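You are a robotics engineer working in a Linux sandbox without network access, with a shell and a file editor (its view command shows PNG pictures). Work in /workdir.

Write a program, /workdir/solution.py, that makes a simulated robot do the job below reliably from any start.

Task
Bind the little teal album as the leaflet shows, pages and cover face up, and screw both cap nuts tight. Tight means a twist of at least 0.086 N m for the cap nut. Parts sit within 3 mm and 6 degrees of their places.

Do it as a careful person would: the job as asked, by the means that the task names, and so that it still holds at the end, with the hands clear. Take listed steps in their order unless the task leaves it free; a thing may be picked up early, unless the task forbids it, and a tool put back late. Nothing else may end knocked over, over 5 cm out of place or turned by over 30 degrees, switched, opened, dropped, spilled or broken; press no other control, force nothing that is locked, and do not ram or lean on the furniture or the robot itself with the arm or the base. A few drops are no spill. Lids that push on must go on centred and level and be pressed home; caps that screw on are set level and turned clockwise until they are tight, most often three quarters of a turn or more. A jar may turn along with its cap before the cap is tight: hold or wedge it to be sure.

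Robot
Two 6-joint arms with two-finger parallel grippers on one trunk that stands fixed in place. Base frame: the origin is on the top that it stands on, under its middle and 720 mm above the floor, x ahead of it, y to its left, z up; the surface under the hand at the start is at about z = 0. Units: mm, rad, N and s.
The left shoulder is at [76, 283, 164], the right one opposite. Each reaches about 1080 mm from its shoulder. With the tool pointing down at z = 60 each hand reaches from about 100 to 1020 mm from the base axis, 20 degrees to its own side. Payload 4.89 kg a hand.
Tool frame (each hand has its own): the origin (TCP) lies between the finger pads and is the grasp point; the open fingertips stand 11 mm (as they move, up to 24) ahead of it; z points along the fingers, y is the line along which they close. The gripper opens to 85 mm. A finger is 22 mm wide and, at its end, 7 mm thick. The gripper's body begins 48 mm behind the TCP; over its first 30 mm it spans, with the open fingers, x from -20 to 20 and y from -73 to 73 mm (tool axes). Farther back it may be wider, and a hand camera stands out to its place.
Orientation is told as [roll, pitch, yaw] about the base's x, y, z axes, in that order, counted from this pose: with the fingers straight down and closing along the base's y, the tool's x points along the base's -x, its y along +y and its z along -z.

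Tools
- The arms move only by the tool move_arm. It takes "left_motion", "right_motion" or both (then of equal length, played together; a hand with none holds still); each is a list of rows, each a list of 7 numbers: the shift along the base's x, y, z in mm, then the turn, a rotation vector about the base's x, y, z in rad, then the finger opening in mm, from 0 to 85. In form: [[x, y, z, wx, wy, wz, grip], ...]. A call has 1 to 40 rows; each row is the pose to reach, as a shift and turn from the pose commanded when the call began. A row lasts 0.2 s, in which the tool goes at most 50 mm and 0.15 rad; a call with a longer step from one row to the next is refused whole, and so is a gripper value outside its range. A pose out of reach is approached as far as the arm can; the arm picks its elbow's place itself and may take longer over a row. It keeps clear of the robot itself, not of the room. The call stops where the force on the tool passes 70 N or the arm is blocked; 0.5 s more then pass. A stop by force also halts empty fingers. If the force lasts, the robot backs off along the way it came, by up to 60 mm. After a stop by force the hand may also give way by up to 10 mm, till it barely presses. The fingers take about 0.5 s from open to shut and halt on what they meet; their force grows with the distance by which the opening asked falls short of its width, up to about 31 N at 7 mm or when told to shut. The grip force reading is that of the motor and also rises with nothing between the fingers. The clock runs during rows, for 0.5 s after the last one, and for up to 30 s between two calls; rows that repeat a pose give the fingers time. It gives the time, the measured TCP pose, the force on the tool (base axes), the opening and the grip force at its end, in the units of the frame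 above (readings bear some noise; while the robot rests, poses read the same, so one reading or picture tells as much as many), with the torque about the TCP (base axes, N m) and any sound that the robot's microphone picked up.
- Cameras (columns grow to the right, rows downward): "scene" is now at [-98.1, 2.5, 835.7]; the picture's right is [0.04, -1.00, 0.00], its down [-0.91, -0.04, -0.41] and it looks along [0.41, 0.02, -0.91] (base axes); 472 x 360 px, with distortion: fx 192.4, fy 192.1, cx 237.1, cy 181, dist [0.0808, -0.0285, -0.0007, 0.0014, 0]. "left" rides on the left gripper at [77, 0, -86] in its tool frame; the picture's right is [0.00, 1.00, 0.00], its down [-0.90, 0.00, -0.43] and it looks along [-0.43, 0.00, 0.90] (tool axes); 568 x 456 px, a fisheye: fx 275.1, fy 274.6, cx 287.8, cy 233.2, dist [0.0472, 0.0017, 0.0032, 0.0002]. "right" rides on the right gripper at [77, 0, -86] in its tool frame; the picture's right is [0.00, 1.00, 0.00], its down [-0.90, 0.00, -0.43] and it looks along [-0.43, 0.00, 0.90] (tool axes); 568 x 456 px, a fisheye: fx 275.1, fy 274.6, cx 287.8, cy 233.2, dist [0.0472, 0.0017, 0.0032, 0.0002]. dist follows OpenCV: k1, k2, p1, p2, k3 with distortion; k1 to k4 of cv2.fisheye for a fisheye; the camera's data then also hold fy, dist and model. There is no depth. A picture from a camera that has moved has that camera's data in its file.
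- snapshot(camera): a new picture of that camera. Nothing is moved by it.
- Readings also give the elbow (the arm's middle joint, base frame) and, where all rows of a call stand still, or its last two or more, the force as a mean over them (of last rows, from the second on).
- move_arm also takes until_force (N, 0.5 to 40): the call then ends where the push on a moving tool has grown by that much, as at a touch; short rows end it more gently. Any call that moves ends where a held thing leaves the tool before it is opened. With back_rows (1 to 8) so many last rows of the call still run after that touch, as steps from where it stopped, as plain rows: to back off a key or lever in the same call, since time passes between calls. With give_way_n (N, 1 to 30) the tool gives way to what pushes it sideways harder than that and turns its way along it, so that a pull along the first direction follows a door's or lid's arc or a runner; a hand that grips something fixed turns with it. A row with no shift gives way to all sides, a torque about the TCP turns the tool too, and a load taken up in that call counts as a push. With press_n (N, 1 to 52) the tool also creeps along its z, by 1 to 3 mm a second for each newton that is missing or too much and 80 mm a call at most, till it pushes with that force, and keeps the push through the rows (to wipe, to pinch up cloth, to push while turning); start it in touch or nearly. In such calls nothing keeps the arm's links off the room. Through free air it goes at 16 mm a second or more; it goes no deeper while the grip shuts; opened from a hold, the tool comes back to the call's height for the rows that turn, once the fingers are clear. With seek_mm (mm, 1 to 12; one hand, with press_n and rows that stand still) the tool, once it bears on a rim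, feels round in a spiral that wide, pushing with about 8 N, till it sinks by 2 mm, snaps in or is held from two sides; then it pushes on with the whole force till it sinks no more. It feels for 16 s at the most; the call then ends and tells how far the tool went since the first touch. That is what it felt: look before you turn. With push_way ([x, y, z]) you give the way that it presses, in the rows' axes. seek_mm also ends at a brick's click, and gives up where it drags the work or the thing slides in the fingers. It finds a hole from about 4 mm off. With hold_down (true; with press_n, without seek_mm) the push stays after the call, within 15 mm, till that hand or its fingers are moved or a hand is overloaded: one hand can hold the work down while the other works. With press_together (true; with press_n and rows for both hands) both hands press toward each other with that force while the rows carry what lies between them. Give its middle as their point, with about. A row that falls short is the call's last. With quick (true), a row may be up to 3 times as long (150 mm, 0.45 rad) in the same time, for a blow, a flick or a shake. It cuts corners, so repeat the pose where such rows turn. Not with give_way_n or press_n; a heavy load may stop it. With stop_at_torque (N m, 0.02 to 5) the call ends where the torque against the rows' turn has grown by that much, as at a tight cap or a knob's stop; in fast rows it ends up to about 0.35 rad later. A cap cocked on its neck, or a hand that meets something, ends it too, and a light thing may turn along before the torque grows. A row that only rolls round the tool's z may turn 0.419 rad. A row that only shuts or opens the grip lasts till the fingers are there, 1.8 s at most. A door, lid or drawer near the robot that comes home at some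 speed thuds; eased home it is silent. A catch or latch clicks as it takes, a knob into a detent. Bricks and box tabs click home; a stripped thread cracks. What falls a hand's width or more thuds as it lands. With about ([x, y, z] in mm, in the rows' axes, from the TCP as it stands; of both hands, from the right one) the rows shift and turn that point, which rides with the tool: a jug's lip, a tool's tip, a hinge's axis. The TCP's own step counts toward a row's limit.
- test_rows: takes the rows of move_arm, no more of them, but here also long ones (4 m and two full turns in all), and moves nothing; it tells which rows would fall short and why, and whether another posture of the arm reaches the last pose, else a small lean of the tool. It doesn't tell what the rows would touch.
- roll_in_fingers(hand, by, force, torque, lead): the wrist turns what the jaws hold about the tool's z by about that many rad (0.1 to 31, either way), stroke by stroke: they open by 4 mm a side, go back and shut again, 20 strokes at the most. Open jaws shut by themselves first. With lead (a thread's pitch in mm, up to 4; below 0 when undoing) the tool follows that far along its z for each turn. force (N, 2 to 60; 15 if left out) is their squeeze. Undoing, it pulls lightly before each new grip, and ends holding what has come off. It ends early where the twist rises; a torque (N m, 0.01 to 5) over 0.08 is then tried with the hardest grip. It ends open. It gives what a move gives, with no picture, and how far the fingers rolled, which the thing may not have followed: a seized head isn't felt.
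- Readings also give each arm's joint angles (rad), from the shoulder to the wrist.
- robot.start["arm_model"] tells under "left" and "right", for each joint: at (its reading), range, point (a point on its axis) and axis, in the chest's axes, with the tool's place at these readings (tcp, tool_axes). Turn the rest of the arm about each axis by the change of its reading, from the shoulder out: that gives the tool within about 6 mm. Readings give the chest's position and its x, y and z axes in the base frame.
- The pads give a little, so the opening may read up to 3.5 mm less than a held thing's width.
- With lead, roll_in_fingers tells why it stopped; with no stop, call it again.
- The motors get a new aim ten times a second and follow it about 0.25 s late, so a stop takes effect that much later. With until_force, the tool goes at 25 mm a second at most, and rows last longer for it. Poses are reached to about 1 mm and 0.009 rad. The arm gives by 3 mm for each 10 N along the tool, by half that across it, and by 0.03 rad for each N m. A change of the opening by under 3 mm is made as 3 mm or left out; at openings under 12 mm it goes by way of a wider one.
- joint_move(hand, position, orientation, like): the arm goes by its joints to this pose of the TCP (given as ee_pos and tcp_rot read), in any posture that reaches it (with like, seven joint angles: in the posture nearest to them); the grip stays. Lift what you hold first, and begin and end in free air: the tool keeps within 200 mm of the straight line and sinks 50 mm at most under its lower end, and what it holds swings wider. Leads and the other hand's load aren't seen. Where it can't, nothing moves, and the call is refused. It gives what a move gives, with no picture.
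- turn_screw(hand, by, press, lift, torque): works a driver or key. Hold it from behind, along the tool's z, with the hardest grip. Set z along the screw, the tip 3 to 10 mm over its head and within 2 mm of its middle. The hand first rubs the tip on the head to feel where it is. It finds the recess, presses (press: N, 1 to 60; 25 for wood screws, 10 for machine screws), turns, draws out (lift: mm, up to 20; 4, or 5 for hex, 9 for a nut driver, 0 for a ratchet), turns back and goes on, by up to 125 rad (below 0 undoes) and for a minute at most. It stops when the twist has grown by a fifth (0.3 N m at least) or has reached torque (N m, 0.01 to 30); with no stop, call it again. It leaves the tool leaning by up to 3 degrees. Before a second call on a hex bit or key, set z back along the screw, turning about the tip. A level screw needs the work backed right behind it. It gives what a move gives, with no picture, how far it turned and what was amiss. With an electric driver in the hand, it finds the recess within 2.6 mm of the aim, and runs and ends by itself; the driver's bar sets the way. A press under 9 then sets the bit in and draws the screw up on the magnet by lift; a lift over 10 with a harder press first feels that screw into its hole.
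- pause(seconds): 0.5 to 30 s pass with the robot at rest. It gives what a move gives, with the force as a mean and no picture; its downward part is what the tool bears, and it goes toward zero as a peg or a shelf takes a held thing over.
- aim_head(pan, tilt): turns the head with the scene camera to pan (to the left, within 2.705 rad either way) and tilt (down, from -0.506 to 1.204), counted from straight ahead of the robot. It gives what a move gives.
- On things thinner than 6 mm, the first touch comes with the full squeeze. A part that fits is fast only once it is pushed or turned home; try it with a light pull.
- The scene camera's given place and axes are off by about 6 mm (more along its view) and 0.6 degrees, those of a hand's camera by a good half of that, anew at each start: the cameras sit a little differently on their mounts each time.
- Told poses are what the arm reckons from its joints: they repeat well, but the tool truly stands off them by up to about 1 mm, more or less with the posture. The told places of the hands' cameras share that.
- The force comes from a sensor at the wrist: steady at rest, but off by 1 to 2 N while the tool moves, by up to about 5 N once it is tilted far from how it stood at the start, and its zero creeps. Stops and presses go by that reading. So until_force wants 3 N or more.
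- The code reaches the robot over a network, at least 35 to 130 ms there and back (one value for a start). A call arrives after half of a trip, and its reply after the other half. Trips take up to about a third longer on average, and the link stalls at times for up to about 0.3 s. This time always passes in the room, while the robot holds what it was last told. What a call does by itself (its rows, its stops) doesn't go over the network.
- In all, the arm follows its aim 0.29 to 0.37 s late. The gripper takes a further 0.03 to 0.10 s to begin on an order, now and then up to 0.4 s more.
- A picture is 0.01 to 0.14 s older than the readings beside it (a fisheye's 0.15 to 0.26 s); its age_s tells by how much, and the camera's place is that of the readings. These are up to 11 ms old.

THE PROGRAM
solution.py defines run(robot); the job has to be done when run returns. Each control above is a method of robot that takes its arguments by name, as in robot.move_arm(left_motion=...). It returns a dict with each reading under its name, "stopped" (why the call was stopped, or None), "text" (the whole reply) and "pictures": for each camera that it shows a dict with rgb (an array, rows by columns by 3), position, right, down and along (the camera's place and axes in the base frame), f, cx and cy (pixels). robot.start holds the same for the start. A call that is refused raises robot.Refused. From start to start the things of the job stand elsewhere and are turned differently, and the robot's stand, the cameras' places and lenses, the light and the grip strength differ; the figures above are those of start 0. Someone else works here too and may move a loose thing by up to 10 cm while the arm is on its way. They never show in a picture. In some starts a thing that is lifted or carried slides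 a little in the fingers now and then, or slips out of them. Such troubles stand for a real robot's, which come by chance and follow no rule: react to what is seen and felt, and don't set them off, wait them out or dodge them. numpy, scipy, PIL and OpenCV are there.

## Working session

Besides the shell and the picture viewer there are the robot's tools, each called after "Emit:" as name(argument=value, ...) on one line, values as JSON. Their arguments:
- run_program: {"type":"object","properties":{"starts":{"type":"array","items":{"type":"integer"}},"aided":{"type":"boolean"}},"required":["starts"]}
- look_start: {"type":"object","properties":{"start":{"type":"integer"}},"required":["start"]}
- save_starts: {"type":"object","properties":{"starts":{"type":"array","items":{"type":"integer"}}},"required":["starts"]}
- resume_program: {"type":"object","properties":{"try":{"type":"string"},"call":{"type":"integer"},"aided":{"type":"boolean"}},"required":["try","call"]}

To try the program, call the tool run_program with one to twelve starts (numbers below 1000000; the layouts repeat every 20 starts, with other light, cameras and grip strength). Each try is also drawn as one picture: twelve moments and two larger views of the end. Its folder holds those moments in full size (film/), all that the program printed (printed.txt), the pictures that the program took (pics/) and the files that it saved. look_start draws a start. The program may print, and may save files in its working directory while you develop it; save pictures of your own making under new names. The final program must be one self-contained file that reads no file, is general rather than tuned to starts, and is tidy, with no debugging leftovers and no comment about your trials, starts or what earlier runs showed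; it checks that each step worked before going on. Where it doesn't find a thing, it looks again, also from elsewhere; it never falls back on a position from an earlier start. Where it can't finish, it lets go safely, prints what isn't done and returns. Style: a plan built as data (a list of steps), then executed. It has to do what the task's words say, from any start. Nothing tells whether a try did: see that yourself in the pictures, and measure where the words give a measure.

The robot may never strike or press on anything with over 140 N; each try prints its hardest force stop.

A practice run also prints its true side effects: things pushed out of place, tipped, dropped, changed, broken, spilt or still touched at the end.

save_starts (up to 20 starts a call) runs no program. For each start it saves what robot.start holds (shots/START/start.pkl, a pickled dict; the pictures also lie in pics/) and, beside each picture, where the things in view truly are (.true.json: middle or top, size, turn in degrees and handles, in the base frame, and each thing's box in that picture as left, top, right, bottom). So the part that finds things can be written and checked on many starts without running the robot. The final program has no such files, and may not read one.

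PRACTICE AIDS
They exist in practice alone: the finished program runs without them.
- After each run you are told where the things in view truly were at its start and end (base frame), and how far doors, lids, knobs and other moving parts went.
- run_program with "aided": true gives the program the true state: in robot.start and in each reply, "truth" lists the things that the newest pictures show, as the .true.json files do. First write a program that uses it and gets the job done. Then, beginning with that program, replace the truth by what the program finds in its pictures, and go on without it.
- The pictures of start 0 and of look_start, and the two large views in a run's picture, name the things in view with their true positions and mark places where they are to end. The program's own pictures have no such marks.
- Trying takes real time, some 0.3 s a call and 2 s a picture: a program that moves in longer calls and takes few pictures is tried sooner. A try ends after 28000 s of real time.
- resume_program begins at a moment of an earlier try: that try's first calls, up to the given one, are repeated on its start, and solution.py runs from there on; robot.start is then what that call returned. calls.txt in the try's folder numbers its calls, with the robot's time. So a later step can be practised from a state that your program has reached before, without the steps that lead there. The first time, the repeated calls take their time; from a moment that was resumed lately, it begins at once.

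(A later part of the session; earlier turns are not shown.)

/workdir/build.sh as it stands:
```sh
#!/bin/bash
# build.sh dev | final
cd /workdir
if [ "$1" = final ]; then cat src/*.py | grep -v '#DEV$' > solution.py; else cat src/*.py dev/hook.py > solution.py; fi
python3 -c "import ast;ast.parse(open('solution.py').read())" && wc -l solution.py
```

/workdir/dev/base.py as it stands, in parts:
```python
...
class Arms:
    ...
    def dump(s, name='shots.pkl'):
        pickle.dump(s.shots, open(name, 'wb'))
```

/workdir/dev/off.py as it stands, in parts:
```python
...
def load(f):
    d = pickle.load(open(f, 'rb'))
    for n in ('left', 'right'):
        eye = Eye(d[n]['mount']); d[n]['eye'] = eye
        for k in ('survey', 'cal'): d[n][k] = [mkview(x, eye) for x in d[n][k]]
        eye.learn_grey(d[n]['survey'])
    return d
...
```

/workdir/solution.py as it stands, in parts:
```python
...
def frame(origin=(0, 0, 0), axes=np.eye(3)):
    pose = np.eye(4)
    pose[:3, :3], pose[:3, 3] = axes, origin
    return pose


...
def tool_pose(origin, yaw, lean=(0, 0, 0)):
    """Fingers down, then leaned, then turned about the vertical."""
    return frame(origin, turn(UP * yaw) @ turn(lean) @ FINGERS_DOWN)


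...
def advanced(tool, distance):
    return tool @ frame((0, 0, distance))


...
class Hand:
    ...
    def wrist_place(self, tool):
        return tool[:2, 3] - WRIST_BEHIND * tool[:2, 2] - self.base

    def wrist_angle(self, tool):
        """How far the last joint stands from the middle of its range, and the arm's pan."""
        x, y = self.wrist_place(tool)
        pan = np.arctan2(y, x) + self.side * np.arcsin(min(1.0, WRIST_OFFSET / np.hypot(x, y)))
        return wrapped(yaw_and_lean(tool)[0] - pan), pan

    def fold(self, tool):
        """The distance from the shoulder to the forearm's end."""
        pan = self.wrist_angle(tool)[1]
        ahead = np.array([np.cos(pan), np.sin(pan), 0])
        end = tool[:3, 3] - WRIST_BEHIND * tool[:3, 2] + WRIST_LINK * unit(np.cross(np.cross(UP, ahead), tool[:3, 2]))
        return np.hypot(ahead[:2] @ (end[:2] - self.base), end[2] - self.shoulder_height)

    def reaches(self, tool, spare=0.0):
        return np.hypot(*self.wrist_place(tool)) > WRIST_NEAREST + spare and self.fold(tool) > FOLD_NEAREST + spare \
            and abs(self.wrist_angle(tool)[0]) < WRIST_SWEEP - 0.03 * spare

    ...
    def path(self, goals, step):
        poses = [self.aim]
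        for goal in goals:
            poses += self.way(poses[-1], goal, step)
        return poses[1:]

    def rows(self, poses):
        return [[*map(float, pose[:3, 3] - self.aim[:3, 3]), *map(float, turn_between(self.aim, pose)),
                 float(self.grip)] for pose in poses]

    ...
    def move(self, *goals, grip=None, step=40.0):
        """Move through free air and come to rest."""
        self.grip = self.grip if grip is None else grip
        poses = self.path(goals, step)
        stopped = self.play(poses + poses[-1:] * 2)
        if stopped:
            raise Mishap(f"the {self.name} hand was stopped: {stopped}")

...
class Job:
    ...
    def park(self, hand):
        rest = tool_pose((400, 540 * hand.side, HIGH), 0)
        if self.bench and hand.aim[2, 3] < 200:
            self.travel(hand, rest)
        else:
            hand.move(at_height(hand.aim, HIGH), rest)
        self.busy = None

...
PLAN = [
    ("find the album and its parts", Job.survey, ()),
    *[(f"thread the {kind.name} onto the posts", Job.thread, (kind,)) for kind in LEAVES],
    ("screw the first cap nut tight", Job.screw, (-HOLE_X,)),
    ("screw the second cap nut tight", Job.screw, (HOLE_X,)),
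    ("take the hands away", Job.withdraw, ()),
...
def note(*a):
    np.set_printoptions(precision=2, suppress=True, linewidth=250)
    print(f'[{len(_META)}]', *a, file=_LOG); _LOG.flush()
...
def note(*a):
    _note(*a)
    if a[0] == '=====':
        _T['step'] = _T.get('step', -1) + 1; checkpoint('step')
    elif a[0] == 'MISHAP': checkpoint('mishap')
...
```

```bash
cd /workdir && cat dev/hook.py dev/res.py dev/sub.py dev/lg.sh dev/sm.sh dev/pv.py dev/off.py dev/t8.py dev/noroll.py; cat /tmp/x.py; ls runs | tail -30
```

```text
# ---- development hook
import pickle as _pickle, time as _time, traceback as _tb
_LOG = open('log.txt', 'w'); _META = []; _T = {}
def note(*a):
    np.set_printoptions(precision=2, suppress=True, linewidth=250)
    print(f'[{len(_META)}]', *a, file=_LOG); _LOG.flush()
def desc(p): return f"{p[:3,3].round(2)} hd {np.degrees(heading_of(p)):.2f} lean {np.degrees(lean_to(p[:3,2] * np.sign(p[2,2])))[:2].round(1)}"
_look = Hand.look
def _hook_look(self):
    v = _look(self)
    _META.append(dict(hand=self.name, opening=v.opening, view=v))
    return v
Hand.look = _hook_look
def _dump(extra=None):
    out = [dict(hand=m['hand'], **{k: (x.astype(np.uint8) if k == 'rgb' else x) for k, x in m['view'].__dict__.items() if k not in ('eye', 'rgb')}) for m in _META]
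    eyes = {m['hand']: dict(m['view'].eye.__dict__) for m in _META}
    _pickle.dump(dict(views=out, eyes=eyes, extra=extra), open('meta.pkl', 'wb'))
_KINDS = {k.name: k for k in (BACK, FRONT, YELLOW, PINK, CREAM, SPACER, NUT)}
_JOB = []; _STATES = []
_bench_init = Bench.__init__
def _hook_bench(self, board, leaflet, wanted):
    _bench_init(self, board, leaflet, wanted); self._leaflet_pose = leaflet
Bench.__init__ = _hook_bench
def _pp(p): return p and (p.kind.name, p.pose, p.score, p.failures)
def _up(t): return t and Part(_KINDS[t[0]], *t[1:])
def checkpoint(tag):
    job = _JOB[0]; b = job.bench
    if b is None: return
    st = dict(tag=tag, time=max(h.reply['time'] for h in job.hands), step=_T.get('step', 0), busy=job.busy and job.busy.name,
              hands=[dict(bias=h.bias, aim=h.aim, grip=h.grip, eye=dict(h.eye.__dict__), jig=h.jig, load=_pp(h.load)) for h in job.hands],
              board=b.board, leaflet=b._leaflet_pose, bound=[_pp(p) for p in b.bound], loose=[_pp(p) for p in b.loose])
    _STATES.append(_pickle.dumps(st)); _pickle.dump(_STATES, open('states.pkl', 'wb'))
    print(f'   <cp {len(_STATES) - 1} t={st["time"]}>', file=_LOG)
_job_init = Job.__init__
RESUME = None
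def _hook_job(self, robot, wanted):
    if RESUME and not all(n in robot.start.get('pictures', {}) for n in ('left', 'right')):
        robot.start['pictures'] = {n: dict(position=[0, 0, 0], right=[1, 0, 0], down=[0, 1, 0], along=[0, 0, 1]) for n in ('left', 'right')}
    _job_init(self, robot, wanted); _JOB.append(self)
    if RESUME:
        st = _pickle.loads(RESUME)
        for h, d in zip(self.hands, st['hands']):
            h.bias, h.aim, h.grip, h.jig, h.load = d['bias'], d['aim'], d['grip'], d['jig'], _up(d['load']); h.eye.__dict__.update(d['eye'])
            if h.name == st['busy']: self.busy = h
        self.bench = Bench(st['board'], st['leaflet'], wanted)
        for t in st['bound']: self.bench.bind(_up(t))
        self.bench.loose = [_up(t) for t in st['loose']]
        del PLAN[:st['step']]; _T['step'] = st['step'] - 1
        if st['tag'] == 'mishap': self.tidy_hand()
Job.__init__ = _hook_job
_note = note
def note(*a):
    _note(*a)
    if a[0] == '=====':
        _T['step'] = _T.get('step', -1) + 1; checkpoint('step')
    elif a[0] == 'MISHAP': checkpoint('mishap')
_run = run
def run(robot):
    try:
        _run(robot)
    except Exception:
        note(_tb.format_exc()); print(_tb.format_exc()[-600:])
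    finally:
        _dump()
"""res.py run cp [extra.py] : build solution.py to resume at that checkpoint; prints the call number"""
import sys, pickle, subprocess
run, cp = sys.argv[1], int(sys.argv[2])
raw = pickle.load(open(f'/workdir/runs/{run}/states.pkl', 'rb'))[cp]; st = pickle.loads(raw)
subprocess.run(['/workdir/build.sh', 'dev'], stdout=subprocess.DEVNULL)
s = open('/workdir/solution.py').read().replace('RESUME = None', f'RESUME = {raw!r}')
if len(sys.argv) > 3: s += '\n' + open(sys.argv[3]).read()
open('/workdir/solution.py', 'w').write(s)
L = [l.split() for l in open(f'/workdir/runs/{run}/calls.txt')]
best = min(abs(float(l[1]) - st['time']) for l in L)
print(st['tag'], st['step'], st['time'], [' '.join(l) for l in L if abs(float(l[1]) - st['time']) < best + 0.25])
def sub(f,a,b):
    f='/workdir/src/'+{'g':'10_geometry','v':'20_vision','f':'30_finding','h':'40_hand','b':'50_bench','j':'60_job'}.get(f,f)+'.py'
    s=open(f).read(); assert s.count(a)==1,(f,a,s.count(a)); open(f,'w').write(s.replace(a,b))
def between(f,a,z,b):
    """replace from the start of a up to (not including) z"""
    f='/workdir/src/'+{'g':'10_geometry','v':'20_vision','f':'30_finding','h':'40_hand','b':'50_bench','j':'60_job'}.get(f,f)+'.py'
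    s=open(f).read(); assert s.count(a)==1,(f,a,s.count(a)); i=s.index(a); k=s.index(z,i+len(a)) if z else len(s)
    open(f,'w').write(s[:i]+b+s[k:])
#!/bin/bash
# lg.sh run [from-pattern] : compact log
f=/workdir/runs/$1/log.txt
if [ -n "$2" ]; then sed -n "/$2/,\$p" $f; else cat $f; fi | sed -E 's/ +/ /g; s/\[ /[/g; s/ \]/]/g; s/stopped in row ([0-9]+) \((left|right) hand\): the force on the tool changed by as mu?c?h? /TOUCH /' | cut -c1-${3:-190}
#!/bin/bash
# sm.sh NNN : summary of a batch
for r in /workdir/runs/$1_*; do echo "== $(basename $r) $(grep -c '' $r/log.txt) lines; $(tail -1 $r/printed.txt | cut -c1-60)"; grep -E "MISHAP|Traceback|Error|in the way|drag|\] nut \[" $r/log.txt | sed -E 's/ +/ /g; s/; the commanded pose.*//; s/was stopped: stopped in//; s/hd -?0.00 lean \[[^]]*\]//; s/([0-9]\.[0-9]{2})[0-9]+/\1/g' | cut -c1-130; done
"""pv.py run scale cols idx... : montage of the program's pictures by log index (1-based)"""
import sys, glob, cv2, numpy as np
run=sys.argv[1]; sc=float(sys.argv[2]); cols=int(sys.argv[3])
files = sorted((f for f in glob.glob(f'/workdir/runs/{run}/pics/*.png') if not f.split('/')[-1].startswith('000_') and 'scene' not in f), key=lambda f: int(f.split('/')[-1].split('_')[0]))
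import pickle, os
if os.path.exists(f'/workdir/runs/{run}/meta.pkl'):
    n=len(pickle.load(open(f'/workdir/runs/{run}/meta.pkl','rb'))['views']); files=files[len(files)-n:]
crop=None; idx=[]
for a in sys.argv[4:]:
    if ',' in a: crop=[int(x) for x in a.split(',')]
    else: idx.append(int(a))
ims=[]
for i in idx:
    im=cv2.imread(files[i-1])
    if crop: im=im[crop[1]:crop[3],crop[0]:crop[2]]
    im=cv2.resize(im,None,fx=sc,fy=sc,interpolation=cv2.INTER_CUBIC if sc>=1 else cv2.INTER_AREA)
    cv2.putText(im,f'{i} '+files[i-1].split('/')[-1][:-4],(5,15),0,0.5,(0,255,255),1)
    ims.append(im)
H=max(i.shape[0] for i in ims); W=max(i.shape[1] for i in ims)
rows=(len(ims)+cols-1)//cols
M=np.zeros((rows*H,cols*W,3),np.uint8)
for k,i in enumerate(ims):
    M[k//cols*H:k//cols*H+i.shape[0],k%cols*W:k%cols*W+i.shape[1]]=i
cv2.imwrite('/workdir/m.png',M)
"""offline helpers"""
import pickle, glob, sys, time, types
import numpy as np, cv2
src = ''.join(open(f).read() for f in sorted(glob.glob('/workdir/src/*.py')))
mod = types.ModuleType('sol'); sys.modules['sol'] = mod
exec(compile(src, 'sol', 'exec'), mod.__dict__)
globals().update({k: v for k, v in mod.__dict__.items() if not k.startswith('__')})
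np.set_printoptions(precision=2, suppress=True, linewidth=200)
def mkview(d, eye):
    v = View.__new__(View); v.__dict__.update(d); v.rgb = v.rgb.astype(np.float32); v.eye = eye
    return v
def load(f):
    d = pickle.load(open(f, 'rb'))
    for n in ('left', 'right'):
        eye = Eye(d[n]['mount']); d[n]['eye'] = eye
        for k in ('survey', 'cal'): d[n][k] = [mkview(x, eye) for x in d[n][k]]
        eye.learn_grey(d[n]['survey'])
    return d
def draw(view, parts=(), scale=1, hide=False, crop=None, screens=()):
    im = np.clip(view.rgb, 0, 255).astype(np.uint8)[..., ::-1].copy()
    im = cv2.resize(im, None, fx=scale, fy=scale, interpolation=cv2.INTER_CUBIC)
    allp = []
    for kind, pose in parts:
        p = outline(kind, pose, view)[0]; s = view.sees(p, screens)
        for q, ok in zip((view.project(p) + 0.5) * scale - 0.5, s):
            if abs(q).max() < 1e4: cv2.circle(im, tuple(int(x * 16) for x in q), 12, (0, 0, 255) if ok else (255, 0, 0), -1, cv2.LINE_AA, 4); allp.append(q)
    if hide:
        for b in view.gripper():
            c = placed(b.pose, grid((-1, 1), (-1, 1), (-1, 1)) * b.half)
            for i in range(8):
                for j in range(i):
                    if bin(i ^ j).count('1') == 1:
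                        q = view.project(np.linspace(c[i], c[j], 12)) * scale
                        cv2.polylines(im, [q.astype(np.int32)], False, (0, 255, 0), 1)
    if crop and allp:
        c = np.median(allp, 0).astype(int); w, h = crop
        x0 = int(np.clip(c[0] - w // 2, 0, im.shape[1] - w)); y0 = int(np.clip(c[1] - h // 2, 0, im.shape[0] - h))
        im = im[y0:y0 + h, x0:x0 + w]
    return im[::-1, ::-1] if False else im
def sheet(ims, cols, out):
    H = max(i.shape[0] for i in ims); W = max(i.shape[1] for i in ims)
    M = np.zeros(((len(ims) + cols - 1) // cols * H, cols * W, 3), np.uint8)
    for k, i in enumerate(ims): M[k // cols * H:k // cols * H + i.shape[0], k % cols * W:k % cols * W + i.shape[1]] = i
    cv2.imwrite(out, M)
def desc(p): return f"{p[:3,3]} hd {np.degrees(heading_of(p)):.2f} lean {np.degrees(lean_to(p[:3,2]))[:2]}"
def load_run(folder):
    d = pickle.load(open(folder + '/meta.pkl', 'rb'))
    eyes = {}
    for n, e in d['eyes'].items():
        eyes[n] = Eye(e['mount']); eyes[n].__dict__.update(e)
    files = sorted((f for f in glob.glob(folder + '/pics/*.png') if not f.split('/')[-1].startswith('000_') and 'scene' not in f), key=lambda f: int(f.split('/')[-1].split('_')[0]))
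    V = []; files = files[len(files) - len(d['views']):]
    for x, f in zip(d['views'], files):
        x = dict(x); x['rgb'] = cv2.imread(f)[..., ::-1]; x.pop('grey', None)
        v = mkview(x, eyes[x['hand']]); v.file = f; V.append(v)
    return V, d['extra']
NAMES={BACK:'back cover',FRONT:'front cover',YELLOW:'yellow album page',PINK:'pink album page',CREAM:'cream album page',SPACER:'spacer strip',NUT:'cap nut'}
from off import *
mod.note=lambda *a:None; mod.desc=desc
class R: pass
def mkhand(n,eye):
    h=Hand.__new__(Hand); h.name=n; h.side=1 if n=='left' else -1; h.base=np.array([60,420*h.side]); h.grip=85.; h.shoulder_height=163.9; h.load=None; h.eye=eye
    return h
def bench_of(s):
    V,ex=load_run(glob.glob(f'/workdir/runs/01[23]_start{s}')[0])
    for n,b in (('left',0),('right',7)):
        ex[n]=fit_outline(BACK,ex[n],V[b:b+7],(4,3,2,2),LYING,eye=V[b].eye).pose
    H=[mkhand('left',V[0].eye),mkhand('right',V[7].eye)]
    V=[V[i] for i in (0,1,2,7,8,9)]
    f=fit_outline(BOARD,ex['left']@frame((0,40,-3)),V,(8,5,3,2),LYING)
    B=Bench(f.pose,find_leaflet(f.pose,V),[YELLOW,SPACER,PINK,SPACER,CREAM,FRONT,NUT,NUT]); B.refresh(V)
    return B,H
if __name__=='__main__':
  for s in map(int,sys.argv[1:]):
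    B,H=bench_of(s); o=[]; t0=time.time()
    for kind in [YELLOW,SPACER,PINK,SPACER,CREAM,FRONT,NUT,NUT]:
        res=[]
        for p in B.lying(kind):
            h=H[0] if p.middle[1]>0 else H[1]
            g=grasps(B,h,p); res.append((g[0].cost if g else 99,p,g))
        if not res: o.append('MISSING '+kind.name); continue
        c,p,g=min(res,key=lambda r:r[0]+10*len(B.lying_on(r[1])))
        t=f"{kind.name[:2]}"
        if g:
            G=g[0]; held=inverse(G.tool)@p.pose; loc=placed(inverse(p.pose),advanced(G.tool,tip_reach(kind.width))[:3,3])
            t+=f" {c:.1f}"
            if c>0.6: t+=f"(dx{loc[0]:.0f} mis{np.degrees(lean_to(-held[:3,2]))[:2].round(0)} oh{overhang(kind,held):.0f} op{G.opening-kind.width:.0f} r{np.degrees(np.arctan2(p.pose[2,1],p.pose[2,2])):.0f})"
            if G.grounded: t+='G'
        else: t+=' NONE'
        if B.lying_on(p): t+=' under '+B.lying_on(p)[0].kind.name
        if kind is NUT and not B.stands_level(p): t+=' TILT'
        o.append(t); B.loose.remove(p)
    print(s,' | '.join(o),f'{time.time()-t0:.0f}s',flush=True)
def _no_tighten(self, hand, nut, tip):
    if hand.load: self.let_go(hand, 8.0)
    self.bench.loose.remove(nut); self.bench.bind(nut)
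Job.tighten = _no_tighten
def _probe(job):
    L, R = job.hands
    def ask(hand, poses):
        rows = hand.rows(poses)
        return job.robot.test_rows(**{f'{hand.name}_motion': rows})
    def table(hand, spot, tag):
        note('---', tag, hand.name, spot)
        seen = set()
        for pitch in (-0.6, -0.45, -0.3, -0.15, 0, 0.15, 0.3, 0.45):
            line = ''
            for yaw in np.arange(12) * np.pi / 6:
                tool = advanced(tool_pose((*spot, 3), yaw, (0, pitch, 0)), -24)
                way = hand.path([frame((300, spot[1] * 0.6, 130), tool[:3, :3]), advanced(tool, -60), tool], 60.0)
                way = way[::max(1, len(way) // 14)] + [tool]
                r = ask(hand, way)
                txt = r['text']
                ok = 'short' not in txt.split('\n')[0] or 'no row' in txt or 'none' in txt
                key = ''.join(c for c in txt if not c.isdigit())[:400]
                if key not in seen and len(seen) < 4: seen.add(key); note('   ', {k: v for k, v in r.items() if k not in ('truth', 'pictures')})
                line += ('#' if ok else '.') + ('+' if hand.reaches(tool) else ' ') + ' '
            note(pitch, line)
    job.travel(R, tool_pose((300, -250, 140), 0))
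    table(R, (143, -299), 'own')
PLAN[8] = ('probe', _probe, ())
019_start10
019_start5
019_start6
020_start5
021_start18
021_start2
021_start5
022_start18
023_start18
024_start18
025_start18
026_start18
027_start0
027_start1
027_start11
027_start15
027_start19
027_start3
028_start10
028_start12
028_start13
028_start14
028_start16
028_start17
028_start19
028_start4
028_start6
028_start7
028_start8
028_start9
```

```bash
cd /workdir && cat dev/truth.py; ls shots | head -30; python3 - <<'E'
import json,glob
for s in range(20):
    fs=sorted(glob.glob(f'shots/{s}/pics/*scene.true.json'))
    if not fs: print(s,'none'); continue
    d=json.load(open(fs[0]))
    if s==0: print(json.dumps(d)[:1500])
E
```

```text
import json,pickle,glob
import numpy as np
def things(s):
    seen={}
    for c in ('scene','left','right'):
        for t in json.load(open(f'/workdir/shots/{s}/pics/000_{c}.true.json'))['things']:
            if 'centre' in t: seen[(t['name'],tuple(t['centre']))]=t
    for f in glob.glob(f'/workdir/runs/00[45]_start{s}/shots.pkl'):
        d=pickle.load(open(f,'rb'))
        for sh in d:
            tr = sh.get('truth') if isinstance(sh,dict) else None
            for t in tr or []:
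                if 'centre' in t and not any(k[0]==t['name'] and np.linalg.norm(np.array(k[1])-t['centre'])<8 for k in seen): seen[(t['name'],tuple(t['centre']))]=t
    return [t for k,t in sorted(seen.items()) if not any(w in k[0] for w in('iron','quilt'))]
if __name__=='__main__':
    for s in range(20):
        o=[]
        T=things(s)
        for t in T:
            c=np.array(t['centre'])
            r=min(np.hypot(c[0]-60,c[1]-420),np.hypot(c[0]-60,c[1]+420))
            if r<262: o.append(f"{t['name'][:6]} {c.astype(int)} y{t['yaw']:.0f} t{t['tilt']} r{r:.0f}")
        print(s,len(T),o)
0
1
10
11
12
13
14
15
16
17
18
19
2
3
4
5
6
7
8
9
{"time_s": 0.0, "things": [{"name": "yellow album page", "centre": [367.0, -147.0, 18.0], "size": [130.0, 56.0, 5.0], "yaw": -105.0, "tilt": 7, "foot_top_z": [6.0, 29.0], "box": [257, 157, 284, 174]}, {"name": "spacer strip", "centre": [183.0, 208.0, 8.0], "size": [130.0, 14.0, 3.0], "yaw": -17.0, "tilt": 0, "foot_top_z": [6.0, 9.0], "box": [185, 186, 200, 213]}, {"name": "pink album page", "centre": [277.0, 348.0, 15.0], "size": [130.0, 56.0, 5.0], "yaw": -122.0, "tilt": 6, "foot_top_z": [6.0, 24.0], "box": [151, 167, 180, 190]}, {"name": "spacer strip", "centre": [264.0, -298.0, 21.0], "size": [130.0, 14.0, 3.0], "yaw": 171.0, "tilt": 0, "foot_top_z": [19.0, 22.0], "box": [303, 173, 308, 199]}, {"name": "cream album page", "centre": [339.0, 183.0, 15.0], "size": [130.0, 56.0, 2.0], "yaw": 139.0, "tilt": 7, "foot_top_z": [6.0, 24.0], "box": [188, 157, 216, 180]}, {"name": "front cover", "centre": [240.0, -345.0, 18.0], "size": [134.0, 57.0, 3.0], "yaw": -88.0, "tilt": 0, "foot_top_z": [16.0, 19.0], "box": [300, 185, 333, 197]}, {"name": "cap nut", "centre": [398.0, -250.0, 12.0], "size": [18.0, 18.0, 12.0], "yaw": 81.0, "tilt": 0,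 "foot_top_z": [6.0, 18.0]}, {"name": "cap nut", "centre": [252.0, -133.0, 12.0], "size": [18.0, 18.0, 12.0], "yaw": -104.0, "tilt": 0, "foot_top_z": [6.0, 18.0]}, {"name": "album leaflet", "centre": [520.0, -15.0, 133.0], "size": [420.0, 193.0, 265.0], "yaw": -90.0, "tilt": 0, "foot_top_z": [0.0, 265.0], "box": [196, 87, 298, 157]}, {"name": "quilt
```

```bash
cd /workdir && python3 dev/truth.py; ./dev/sm.sh 028 | head -120
```

```text
0 11 ['front  [ 240 -345   18] y-88 t0 r195', 'pink a [277 348  15] y-122 t6 r229', 'spacer [183 208   8] y-17 t0 r245', 'spacer [ 264 -298   21] y171 t0 r238']
1 11 ['front  [ 290 -395   18] y-88 t0 r231']
2 11 ['front  [ 290 -395   18] y-88 t0 r231', 'spacer [ 246 -288    8] y155 t0 r228']
3 11 ['front  [ 290 -395   18] y-88 t0 r231']
4 11 ['front  [ 290 -395   18] y-88 t0 r231']
5 11 ['front  [ 290 -395   18] y-88 t0 r231']
6 11 ['front  [ 290 -395   18] y-88 t0 r231']
7 11 ['cap nu [ 211 -224    6] y-56 t0 r247', 'front  [ 290 -395   18] y-88 t0 r231']
8 11 ['front  [ 290 -395   18] y-88 t0 r231']
9 11 ['front  [ 290 -295   18] y-88 t0 r262']
10 11 ['front  [ 290 -395   18] y-88 t0 r231']
11 11 ['cap nu [ 275 -289   12] y-147 t0 r252', 'front  [ 290 -395   18] y-88 t0 r231']
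12 11 ['front  [ 290 -395   18] y-88 t0 r231']
13 11 ['cap nu [ 226 -299   12] y55 t0 r205', 'front  [ 290 -395   18] y-88 t0 r231']
14 11 ['front  [ 290 -395   18] y-88 t0 r231', 'spacer [ 240 -237    8] y2 t0 r257']
15 11 ['front  [ 290 -345   18] y-88 t0 r242', 'spacer [ 215 -249   12] y134 t12 r231']
16 11 ['cap nu [ 302 -345   12] y111 t0 r253', 'front  [ 240 -345   18] y-88 t0 r195']
17 11 ['front  [ 290 -395   18] y-88 t0 r231']
18 11 ['cap nu [ 245 -242   12] y-68 t0 r257', 'front  [ 290 -395   18] y-88 t0 r231']
19 11 ['cap nu [ 213 -267    9] y-146 t29 r216', 'front  [ 290 -395   18] y-88 t0 r231']
== 028_start10 134 lines; Stopped: there is no room to grasp the cream page. Not done:
[16] MISHAP the fingers did not take hold of the yellow page
[35] MISHAP the spacer strip does not lie down on the stack
[54] MISHAP the left hand  row 6 (left hand): the held thing left the tool
[58] MISHAP the left hand  row 10 (left hand): the held thing left the tool
[60] MISHAP there is no room to grasp the cream page
[61] MISHAP there is no room to grasp the cream page
[62] MISHAP there is no room to grasp the cream page
[63] MISHAP there is no room to grasp the cream page
== 028_start12 166 lines; Stopped: the left hand could not turn the cap nut: it turns 
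[69] MISHAP the left hand could not turn the cap nut: it turns too hard, or the strokes slip, at about 0.16 N m
[69] MISHAP the left hand could not turn the cap nut: it turns too hard, or the strokes slip, at about 0.15 N m
[69] MISHAP the left hand could not turn the cap nut: it turns too hard, or the strokes slip, at about 0.16 N m
[69] MISHAP the cap nut does not come tight
[69] MISHAP the left hand could not turn the cap nut: it turns too hard, or the strokes slip, at about 0.16 N m
[69] MISHAP the left hand could not turn the cap nut: it turns too hard, or the strokes slip, at about 0.16 N m
== 028_start13 207 lines; The album is bound.
[26] MISHAP the left hand  row 9 (left hand): the held thing left the tool
[86] nut [320.07 -25.59 36.46]  0.79 counted 0.0 seen 0.26
[89] MISHAP the fingers met something above the cap nut
[93] MISHAP the cap nut has to be stood level first
[103] nut [ 319.9 -105.72 37.45]  0.83 counted 0.90 seen 1.24
== 028_start14 185 lines; The album is bound.
[74] nut [318.85 -25.43 35.9 ]  0.83 counted 0.10 seen 0.40
[78] MISHAP the cap nut has to be stood level first
[89] nut [ 319.6 -104.97 35.98]  0.8 counted 0.37 seen 0.47
== 028_start16 175 lines; The album is bound.
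[24] MISHAP the spacer strip has moved
[83] nut [269.66 25.4 36.71]  0.89 counted 0.0 seen 0.30
[93] nut [269.87 -55.3 36.79]  0.72 counted 0.0 seen 0.39
== 028_start17 122 lines; Stopped: the spacer strip does not lie down on the stack. No
[17] MISHAP the right hand  row 8 (right hand): the held thing left the tool
[21] MISHAP the yellow page sits askew in the fingers
[32] MISHAP the right hand  row 17 (right hand): the held thing left the tool
[43] MISHAP the spacer strip slipped out of the fingers
[56] MISHAP the spacer strip does not lie down on the stack
[57] MISHAP the spacer strip does not lie down on the stack
[58] MISHAP the spacer strip does not lie down on the stack
[59] MISHAP the spacer strip does not lie down on the stack
== 028_start19 202 lines; Stopped: the right hand was stopped: fell short. Not done: s
[44] MISHAP the spacer strip sits askew in the fingers
[76] MISHAP the right hand could not turn the cap nut: it turns too hard, or the strokes slip, at about 0.16 N m
[78] nut [320.1 -26.09 35.98]  0.82 counted 0.19 seen 0.08
[81] MISHAP the cap nut has moved
[83] MISHAP the right hand was stopped: fell short
[85] MISHAP the right hand was stopped: fell short
[87] MISHAP the right hand was stopped: fell short
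[89] MISHAP the right hand was stopped: fell short
[91] MISHAP the right hand was stopped: fell short
[91] MISHAP the right hand was stopped: fell short
[91] MISHAP the right hand was stopped: fell short
[91] MISHAP the right hand was stopped: fell short
[91] MISHAP the right hand was stopped: fell short
[91] MISHAP the right hand was stopped: fell short
[91] MISHAP the right hand was stopped: fell short
== 028_start4 157 lines; The album is bound.
[69] nut [320.48 -24.5 36.4 ]  0.75 counted 0.0 seen 0.30
[79] nut [ 320.07 -105.22 37.07]  0.9 counted 0.05 seen 0.96
== 028_start6 175 lines; The album is bound.
[78] nut [319.83 -24.38 35.71]  0.89 counted 0.0 seen 0.10
[88] nut [ 319.33 -105.38 36.12]  0.68 counted 0.0 seen 0.11
== 028_start7 166 lines; Stopped: there is no room to grasp the cap nut. Not done: sc
[75] nut [320.09 -25.55 36.73]  0.74 counted 0.24 seen 0.63
[77] MISHAP there is no room to grasp the cap nut
[79] MISHAP there is no room to grasp the cap nut
[81] MISHAP there is no room to grasp the cap nut
[83] MISHAP there is no room to grasp the cap nut
[85] MISHAP there is no room to grasp the cap nut
[87] MISHAP there is no room to grasp the cap nut
== 028_start8 199 lines; Stopped: the cap nut does not come tight. Not done: screw th
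[72] MISHAP the cap nut does not come tight
[72] MISHAP the cap nut does not come tight
[72] MISHAP the cap nut does not come tight
[72] MISHAP the cap nut does not come tight
[72] MISHAP the cap nut does not come tight
[72] MISHAP the cap nut does not come tight
== 028_start9 166 lines; The album is bound.
[72] nut [319.18 74.93 37.24]  0.8 counted 0.41 seen 1.03
[82] nut [319.52 -4.83 37. ]  0.73 counted 0.0 seen 0.79
```

```bash
cd /workdir && python3 - <<'E'
import pickle
d=pickle.load(open('shots/7/start.pkl','rb'))
print(d['arm_model'])
print([k for k in d])
E
ls runs/011* runs/010* | head -30; cat runs/011*/printed.txt | head -60
```

```text
{'left': {'at': [-0.00698, 0.02862, 0.0, 1.6434, 1.6722, 1.56853, -0.0089], 'range': [[-2.96706, 2.96706], [-1.65806, 1.95477], [0.0, 0.0], [0.03491, 2.86234], [-1.15192, 4.76475], [-2.96706, 2.96706], [-3.05433, 3.05433]], 'point': [[60.0, 420.0, 0.0], [61.0, 282.0, 0.0], [61.0, 282.0, 0.0], [72.2, 413.1, 424.9], [462.2, 415.8, 385.2], [463.1, 288.8, 385.2], [563.1, 289.3, 285.3]], 'axis': [[0.0, 0.0, -1.0], [-0.0071, 1.0, 0.0], [0.0, 0.0, 0.0], [-0.0071, 1.0, 0.0], [0.0071, -1.0, 0.0], [1.0, 0.0071, 0.0001], [-0.0001, 0.0022, 1.0]], 'slides': [False, False, False, False, False, False, False], 'tcp': [563.1, 289.0, 143.2], 'tool_axes': [[-1.0, 0.0019, -0.0001], [0.0019, 1.0, -0.0022], [0.0001, -0.0022, -1.0]]}, 'right': {'at': [0.17872, 0.15027, 0.0, 1.67028, 1.82038, 1.57062, 0.17959], 'range': [[-2.96706, 2.96706], [-1.65806, 1.95477], [0.0, 0.0], [0.03491, 2.86234], [-1.15192, 4.76475], [-2.96706, 2.96706], [-3.05433, 3.05433]], 'point': [[60.0, -420.0, 0.0], [35.5, -284.2, 0.0], [35.5, -284.2, 0.0], [121.4, -401.8, 420.2], [495.2, -334.3, 323.3], [472.6, -209.3, 323.3], [571.0, -191.5, 223.3]], 'axis': [[0.0, 0.0, 1.0],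 [-0.1778, 0.9841, 0.0], [0.0, 0.0, 0.0], [-0.1778, 0.9841, 0.0], [0.1778, -0.9841, 0.0], [-0.9841, -0.1778, 0.0002], [-0.0003, 0.0001, -1.0]], 'slides': [False, False, False, False, False, False, False], 'tcp': [570.9, -191.5, 81.3], 'tool_axes': [[-1.0, 0.0009, 0.0003], [0.0009, 1.0, 0.0001], [-0.0003, 0.0001, -1.0]]}}
['stopped', 'text', 'time', 'left_ee_pos', 'left_tcp_rot', 'left_force', 'left_moment', 'left_opening', 'left_finger_force', 'left_joint angles', 'left_elbow', 'right_ee_pos', 'right_tcp_rot', 'right_force', 'right_moment', 'right_opening', 'right_finger_force', 'right_joint angles', 'right_elbow', 'chest position', 'chest axes', 'head pan, tilt', 'pictures', 'arm_model']
runs/010_start0:
calls.txt
data.pkl
film
film.png
log.txt
pics
printed.txt
solution.py

runs/011_start0:
calls.txt
film
film.png
log.txt
pics
printed.txt
solution.py
```

```bash
cd /workdir && cat runs/011*/log.txt | cut -c1-260 | head -90; grep -n "def run" -A60 runs/011*/solution.py | tail -80
```

```text
idle right (500, 350, 650) None [-0.147, 0.208, 0.0, 0.443, 0.651, 1.571, -0.145] [148.1, -425.9, 580.1]
    (240, 345, 35) left : row 1 (row 1: the arm would meet the other arm; short by 5.0 mm and 0.017 rad; another posture of the  | left : row 1
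    (226, 299, 30) left : row 1, 2 (row 1: the arm would meet the other arm; short by 43.0 mm and 0.175 rad; another posture of  | left : row 1
    (213, 267, 30) left : row 1, 2 (row 1: the arm would meet the other arm; short by 38.0 mm and 0.157 rad; no clear posture re | left : row 1
    (200, 380, 30) left : row 1, 2 (row 1: the arm would meet the other arm; short by 122.0 mm and 0.401 rad; no clear posture r | left : row 1
    (150, 250, 30) left : row 1, 2 (row 1: the arm would meet the other arm; short by 113.0 mm and 0.489 rad; no clear posture r | left : row 1
    (260, 450, 30) every row is in reach | every row is
    (200, 480, 30) left : row 1, 2 (row 1: the arm would meet the other arm; short by 165.0 mm and 0.454 rad; no clear posture r | left : row 1
idle right (380, 300, 720) fell short [-0.068, 0.276, 0.0, 0.019, 0.3, 1.571, -0.066] [176.2, -421.0, 573.0]
    (240, 345, 35) left : row 1 (row 1: the arm would meet the other arm; short by 14.0 mm and 0.052 rad; another posture of the | left : row 1
    (226, 299, 30) left : row 1 (row 1: the arm would meet the other arm; short by 17.0 mm and 0.07 rad; another posture of the  | left : row 1
    (213, 267, 30) left : row 1, 2 (row 1: the arm would meet the other arm; short by 31.0 mm and 0.14 rad; another posture of t | left : row 1
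    (200, 380, 30) left : row 1, 2 (row 1: the arm would meet the other arm; short by 111.0 mm and 0.367 rad; no clear posture r | left : row 1
    (150, 250, 30) left : row 1, 2 (row 1: the arm would meet the other arm; short by 103.0 mm and 0.436 rad; no clear posture r | left : row 1
    (260, 450, 30) left : row 1 (row 1: the arm would meet the other arm; short by 56.0 mm and 0.175 rad; another posture of the | left : row 1
    (200, 480, 30) left : row 1, 2 (row 1: the arm would meet the other arm; short by 177.0 mm and 0.489 rad; no clear posture r | left : row 1
idle right (600, 450, 600) None [-0.305, 0.36, 0.0, 0.415, 0.775, 1.571, -0.305] [205.1, -458.1, 562.0]
    (240, 345, 35) left : row 1, 2 (row 1: the arm would meet the other arm; short by 90.0 mm and 0.332 rad; no clear posture re | left : row 1
    (226, 299, 30) left : row 1, 2 (row 1: the arm would meet the other arm; short by 68.0 mm and 0.279 rad; no clear posture re | left : row 1
    (213, 267, 30) left : row 1, 2 (row 1: the arm would meet the other arm; short by 81.0 mm and 0.349 rad; no clear posture re | left : row 1
    (200, 380, 30) left : row 1, 2 (row 1: the arm would meet the other arm; short by 193.0 mm and 0.663 rad; no clear posture r | left : row 1
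    (150, 250, 30) left : row 1, 2 (row 1: the arm would meet the other arm; short by 124.0 mm and 0.541 rad; no clear posture r | left : row 1
    (260, 450, 30) left : row 1, 2 (row 1: the arm would meet the other arm; short by 167.0 mm and 0.506 rad; no clear posture r | left : row 1
    (200, 480, 30) left : row 1, 2 (row 1: the arm would meet the other arm; short by 267.0 mm and 0.733 rad; no clear posture r | left : row 1
idle right (300, 600, 650) None [-1.108, -0.173, 0.0, 0.836, 0.663, 1.569, -1.114] [34.0, -350.9, 583.0]
    (240, 345, 35) left : row 1, 2 (row 1: the arm would meet the other arm; short by 151.0 mm and 0.576 rad; no clear posture r | left : row 1
    (226, 299, 30) left : row 1, 2 (row 1: the arm would meet the other arm; short by 117.0 mm and 0.489 rad; no clear posture r | left : row 1
    (213, 267, 30) left : row 1, 2 (row 1: the arm would meet the other arm; short by 93.0 mm and 0.401 rad; no clear posture re | left : row 1
    (200, 380, 30) left : row 1, 2 (row 1: the arm would meet the other arm; short by 197.0 mm and 0.663 rad; no clear posture r | left : row 1
    (150, 250, 30) left : row 1, 2 (row 1: the arm would meet the other arm; short by 90.0 mm and 0.384 rad; no clear posture re | left : row 1
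    (260, 450, 30) left : row 1, 2 (row 1: the arm would meet the other arm; short by 235.0 mm and 0.716 rad; no clear posture r | left : row 1
    (200, 480, 30) left : row 1, 2 (row 1: the arm would meet the other arm; short by 286.0 mm and 0.803 rad; no clear posture r | left : row 1
idle left (500, 350, 650) None [-0.148, 0.213, 0.0, 0.433, 0.646, 1.567, -0.148] [150.1, 426.0, 578.8]
    (240, 345, 35) right : row 1 (row 1: the arm would meet the other arm; short by 4.0 mm and 0.017 rad; another posture of the | right : row 
    (226, 299, 30) right : row 1, 2 (row 1: the arm would meet the other arm; short by 43.0 mm and 0.175 rad; another posture of | right : row 
    (213, 267, 30) right : row 1, 2 (row 1: the arm would meet the other arm; short by 50.0 mm and 0.209 rad; no clear posture r | right : row 
    (200, 380, 30) right : row 1, 2 (row 1: the arm would meet the other arm; short by 139.0 mm and 0.471 rad; no clear posture  | right : row 
    (150, 250, 30) right : row 1, 2 (row 1: the arm would meet the other arm; short by 90.0 mm and 0.384 rad; no clear posture r | right : row 
    (260, 450, 30) every row is in reach | every row is
    (200, 480, 30) right : row 1, 2 (row 1: the arm would meet the other arm; short by 165.0 mm and 0.471 rad; no clear posture  | right : row 
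idle left (380, 300, 720) fell short [-0.068, 0.257, 0.0, 0.059, 0.323, 1.571, -0.068] [168.1, 420.0, 574.9]
    (240, 345, 35) right : row 1 (row 1: the arm would meet the other arm; short by 13.0 mm and 0.052 rad; another posture of th | right : row 
    (226, 299, 30) right : row 1 (row 1: the arm would meet the other arm; short by 17.0 mm and 0.07 rad; another posture of the | right : row 
    (213, 267, 30) right : row 1, 2 (row 1: the arm would meet the other arm; short by 36.0 mm and 0.157 rad; another posture of | right : row 
    (200, 380, 30) right : row 1, 2 (row 1: the arm would meet the other arm; short by 110.0 mm and 0.367 rad; no clear posture  | right : row 
    (150, 250, 30) right : row 1, 2 (row 1: the arm would meet the other arm; short by 86.0 mm and 0.367 rad; no clear posture r | right : row 
    (260, 450, 30) right : row 1 (row 1: the arm would meet the other arm; short by 52.0 mm and 0.157 rad; another posture of th | right : row 
    (200, 480, 30) right : row 1, 2 (row 1: the arm would meet the other arm; short by 175.0 mm and 0.489 rad; no clear posture  | right : row 
idle left (600, 450, 600) None [-0.305, 0.365, 0.0, 0.408, 0.77, 1.573, -0.305] [207.1, 459.0, 560.9]
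    (240, 345, 35) right : row 1, 2 (row 1: the arm would meet the other arm; short by 109.0 mm and 0.401 rad; no clear posture  | right : row 
    (226, 299, 30) right : row 1, 2 (row 1: the arm would meet the other arm; short by 93.0 mm and 0.367 rad; no clear posture r | right : row 
    (213, 267, 30) right : row 1, 2 (row 1: the arm would meet the other arm; short by 78.0 mm and 0.332 rad; no clear posture r | right : row 
    (200, 380, 30) right : row 1, 2 (row 1: the arm would meet the other arm; short by 181.0 mm and 0.611 rad; no clear posture  | right : row 
    (150, 250, 30) right : row 1, 2 (row 1: the arm would meet the other arm; short by 96.0 mm and 0.401 rad; no clear posture r | right : row 
    (260, 450, 30) right : row 1, 2 (row 1: the arm would meet the other arm; short by 169.0 mm and 0.524 rad; no clear posture  | right : row 
    (200, 480, 30) right : row 1, 2 (row 1: the arm would meet the other arm; short by 259.0 mm and 0.733 rad; no clear posture  | right : row 
idle left (300, 600, 650) None [-1.103, -0.171, 0.0, 0.833, 0.661, 1.574, -1.103] [34.0, 352.2, 583.2]
    (240, 345, 35) right : row 1, 2 (row 1: the arm would meet the other arm; short by 127.0 mm and 0.489 rad; no clear posture  | right : row 
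    (226, 299, 30) right : row 1, 2 (row 1: the arm would meet the other arm; short by 75.0 mm and 0.297 rad; no clear posture r | right : row 
    (213, 267, 30) right : row 1, 2 (row 1: the arm would meet the other arm; short by 53.0 mm and 0.227 rad; no clear posture r | right : row 
    (200, 380, 30) right : row 1, 2 (row 1: the arm would meet the other arm; short by 177.0 mm and 0.611 rad; no clear posture  | right : row 
    (150, 250, 30) right : row 1, 2 (row 1: the arm would meet the other arm; short by 51.0 mm and 0.209 rad; no clear posture r | right : row 
    (260, 450, 30) right : row 1, 2 (row 1: the arm would meet the other arm; short by 224.0 mm and 0.681 rad; no clear posture  | right : row 
    (200, 480, 30) right : row 1, 2 (row 1: the arm would meet the other arm; short by 279.0 mm and 0.768 rad; no clear posture  | right : row 
515:def run(robot):
516-    H = {n: Hand(robot, n) for n in ('left', 'right')}
517-    log = open('log.txt', 'w')
518-    for h in H.values(): h.move(at_height(h.aim, 340), tool_pose((400, 540 * h.side, 340), 0))
519-    L, R = H['left'], H['right']
520-    for act, idle in ((L, R), (R, L)):
521-      for park in ((500, 350, 650), (380, 300, 720), (600, 450, 600), (300, 600, 650)):
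522-        s = idle.move(tool_pose((park[0], park[1] * idle.side, park[2]), 0))
523-        print('idle', idle.name, park, s, idle.reading('joint angles'), idle.reading('elbow'), file=log)
524-        act.move(tool_pose((330, 60 * act.side, 200), 0))
525-        for p in ((240, 345, 35), (226, 299, 30), (213, 267, 30), (200, 380, 30), (150, 250, 30), (260, 450, 30), (200, 480, 30)):
526-            o = []
527-            for yaw in (1.57, -1.57):
528-                g = tool_pose((p[0], p[1] * idle.side, p[2]), yaw)
529-                r = robot.test_rows(**{act.name + '_motion': act.rows([at_height(g, 120), g])})
530-                o.append(r['text'][:130].replace('hand would fall short', ''))
531-            print('   ', p, o[0], '|', o[1][:12], file=log)
532-        act.move(tool_pose((330, 300 * act.side, 340), 0), tool_pose((400, 540 * act.side, 340), 0))
533-      idle.move(tool_pose((400, 540 * idle.side, 340), 0))
534-    log.close()
```

```bash
cd /workdir && ./dev/lg.sh 028_start19 "second cap" 260; ./dev/lg.sh 028_start7 "second cap" 200 | head -12; cat runs/028_start19/calls.txt | tail -40
```

```text
[78] ===== screw the second cap nut tight
 <cp 9 t=735.2>
[80] inspect cap nut [213.76 -267.99 15.17] hd -0.00 lean [-0. 0.] 0.87
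[80] grasp [217.3 -267.99 32.64] hd 180.00 lean [0. 8.6] open 26.0 grounded False cost 2.51
[81] last look [208.2 -267.85 13.12] hd -0.00 lean [-0. 0.] 0.04
[81] gone cap nut [213.76 -267.99 15.17] hd -0.00 lean [-0. 0.] 0.04
[81] found cap nut [143.01 -299.06 14.85] hd 0.00 lean [-0. -0.] 0.95
[81] MISHAP the cap nut has moved
 <cp 10 t=746.8>
[83] inspect cap nut [142.81 -299.79 12.61] hd 0.00 lean [-0. 0.] 0.99
[83] grasp [152.6 -297.16 27.6] hd -165.00 lean [-6.7 24.9] open 26.0 grounded False cost 3.02
[83] MISHAP the right hand was stopped: fell short
 <cp 11 t=759.6>
[85] inspect cap nut [143. -299.79 12.61] hd 0.00 lean [-0. 0.] 1.0
[85] grasp [152.8 -297.17 27.6] hd -165.00 lean [-6.7 24.9] open 26.0 grounded False cost 3.02
[85] MISHAP the right hand was stopped: fell short
 <cp 12 t=768.6>
[87] inspect cap nut [143.11 -299.85 12.61] hd 0.00 lean [-0. 0.] 1.0
[87] grasp [152.9 -297.22 27.6] hd -165.00 lean [-6.7 24.9] open 26.0 grounded False cost 3.02
[87] MISHAP the right hand was stopped: fell short
 <cp 13 t=777.4>
[89] inspect cap nut [143.15 -299.73 12.61] hd 0.00 lean [-0. 0.] 1.0
[89] grasp [152.95 -297.1 27.6] hd -165.00 lean [-6.7 24.9] open 26.0 grounded False cost 3.02
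[89] MISHAP the right hand was stopped: fell short
 <cp 14 t=786.3>
[91] inspect cap nut [142.85 -299.9 12.61] hd 0.00 lean [-0. 0.] 1.0
[91] grasp [152.65 -297.28 27.6] hd -165.00 lean [-6.7 24.9] open 26.0 grounded False cost 3.02
[91] MISHAP the right hand was stopped: fell short
 <cp 15 t=795.3>
[91] MISHAP the right hand was stopped: fell short
 <cp 16 t=796.4>
[91] MISHAP the right hand was stopped: fell short
 <cp 17 t=797.5>
[91] MISHAP the right hand was stopped: fell short
 <cp 18 t=798.5>
[91] MISHAP the right hand was stopped: fell short
 <cp 19 t=799.6>
[91] MISHAP the right hand was stopped: fell short
 <cp 20 t=800.7>
[91] MISHAP the right hand was stopped: fell short
 <cp 21 t=801.8>
[75] ===== screw the second cap nut tight
 <cp 7 t=553.3>
[77] inspect cap nut [211.73 -224.12 12.3] hd -0.00 lean [-0. 0.] 0.87
[77] MISHAP there is no room to grasp the cap nut
 <cp 8 t=562.1>
[79] inspect cap nut [211.65 -224.27 12.3] hd -0.00 lean [-0. 0.] 0.9
[79] MISHAP there is no room to grasp the cap nut
 <cp 9 t=571.0>
[81] inspect cap nut [211.58 -224.18 12.3] hd -0.00 lean [-0. 0.] 0.88
[81] MISHAP there is no room to grasp the cap nut
 <cp 10 t=580.0>
[83] inspect cap nut [211.42 -224.25 12.3] hd -0.00 lean [-0. 0.] 0.88
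245 739.6 s move_arm
246 739.7 s snapshot
247 743.0 s move_arm
248 743.0 s snapshot
249 745.5 s move_arm
250 746.8 s move_arm
251 746.9 s snapshot
252 748.7 s move_arm
253 750.6 s move_arm
254 754.7 s move_arm
255 754.8 s snapshot
256 757.9 s move_arm
257 757.9 s snapshot
258 759.6 s move_arm
259 763.7 s move_arm
260 763.8 s snapshot
261 766.9 s move_arm
262 766.9 s snapshot
263 768.6 s move_arm
264 772.5 s move_arm
265 772.5 s snapshot
266 775.6 s move_arm
267 775.7 s snapshot
268 777.4 s move_arm
269 781.5 s move_arm
270 781.5 s snapshot
271 784.6 s move_arm
272 784.7 s snapshot
273 786.3 s move_arm
274 790.4 s move_arm
275 790.5 s snapshot
276 793.6 s move_arm
277 793.6 s snapshot
278 795.3 s move_arm
279 796.4 s move_arm
280 797.5 s move_arm
281 798.5 s move_arm
282 799.6 s move_arm
283 800.7 s move_arm
284 801.8 s move_arm
```

```bash
cd /workdir && cat > /tmp/x.py <<'E'
def _probe(job):
    import pickle
    L, R = job.hands
    for h in job.hands: job.park(h)
    out = []
    def table(hand, spot, tag, pitches, via):
        note('---', tag, hand.name, spot)
        for pitch in pitches:
            line = ''
            for yaw in np.arange(12) * np.pi / 6:
                tool = advanced(tool_pose((*spot, 3), yaw, (0, pitch, 0)), -24)
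                way = hand.path([frame(via, tool[:3, :3])], 60.0)
                way = way[::-max(1, len(way) // 5)][::-1] + [advanced(tool, -60), tool]
                txt = job.robot.test_rows(**{f'{hand.name}_motion': hand.rows(way)})['text']
                ok = 'every row is in reach' in txt
                out.append((hand.name, spot, pitch, yaw, len(way), txt, hand.fold(tool), np.hypot(*hand.wrist_place(tool)), hand.wrist_angle(tool)))
                line += ('#' if ok else 'o' if 'another posture of the arm reaches' in txt else '.') + ('+' if hand.reaches(tool) else ' ') + ' '
            note(f'{pitch:5.2f}', line)
        pickle.dump(out, open('probe.pkl', 'wb'))
    R.move(tool_pose((330, -250, 330), 0), tool_pose((300, -230, 160), 0))
    P = (-0.9, -0.75, -0.6, -0.45, -0.3, -0.15, 0, 0.15, 0.3, 0.45, 0.6, 0.75, 0.9)
    for spot in ((143, -299), (211, -224), (180, -350), (170, -420), (130, -220), (120, -120), (180, -490)):
        table(R, spot, 'own', P, (300, -230, 160))
    R.move(tool_pose((330, -250, 330), 0)); job.park(R)
    L.move(tool_pose((330, 100, 330), 0), tool_pose((300, -60, 200), 0))
    for spot in ((143, -299), (130, -220), (120, -120)):
        table(L, spot, 'other', P, (300, -60, 200))
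PLAN[:] = [('probe', _probe, ())]
E
./build.sh dev; cat /tmp/x.py >> solution.py
```

```text
1566 solution.py
```

Emit:
run_program(starts=[0], aided=true)

```text
start 0: the program ran to its end; ended at 139 s after 1566 calls; force stops 0; side effects: none; picture: runs/029_start0/film.png
truly, at the start (base frame, mm): yellow album page middle [367.0, -147.0, 18.0], turned -105.0 degrees; spacer strip middle [183.0, 208.0, 8.0], turned -17.0 degrees; pink album page middle [277.0, 348.0, 15.0], turned -122.0 degrees; spacer strip middle [264.0, -298.0, 21.0], turned 171.0 degrees; cream album page middle [339.0, 183.0, 15.0], turned 139.0 degrees; front cover middle [240.0, -345.0, 18.0], turned -88.0 degrees; cap nut middle [398.0, -250.0, 12.0], turned 81.0 degrees; cap nut middle [252.0, -133.0, 12.0], turned -104.0 degrees; album leaflet middle [520.0, -15.0, 133.0], turned -90.0 degrees; quilt square middle [768.0, -332.0, 160.0], its own corners [[923.0, -160.0, 160.0], [619.0, -178.0, 163.0], [624.0, -484.0, 161.0], [927.0, -468.0, 167.0]], 100% lying open; ironing board middle [770.0, -300.0, -281.0], turned -90.0 degrees; iron heat dial middle [770.0, 95.0, 238.0], turned to 0.0 degrees (shut 0.0, open 270.0); iron middle [770.0, 110.0, 235.0], turned -90.0 degrees; album project board middle [290.0, -15.0, 8.0], turned -90.0 degrees; back cover middle [250.0, -15.0, 20.0], turned -90.0 degrees
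truly, at the end (base frame, mm): yellow album page middle [367.0, -147.0, 18.0], turned -105.0 degrees; spacer strip middle [183.0, 208.0, 8.0], turned -17.0 degrees; pink album page middle [277.0, 348.0, 15.0], turned -122.0 degrees; spacer strip middle [264.0, -298.0, 21.0], turned 171.0 degrees; cream album page middle [339.0, 183.0, 15.0], turned 139.0 degrees; front cover middle [240.0, -345.0, 18.0], turned -88.0 degrees; cap nut middle [398.0, -250.0, 12.0], turned 81.0 degrees; cap nut middle [252.0, -133.0, 12.0], turned -104.0 degrees; album project board middle [290.0, -15.0, 8.0], turned -90.0 degrees; back cover middle [250.0, -15.0, 20.0], turned -90.0 degrees; album leaflet middle [520.0, -15.0, 133.0], turned -90.0 degrees
truly, parts that move: iron heat dial turns from 0 (shut) to 270 (open) degrees: 0 at the start, 0 to 0 on the way, 0 at the end
The album is bound.
```

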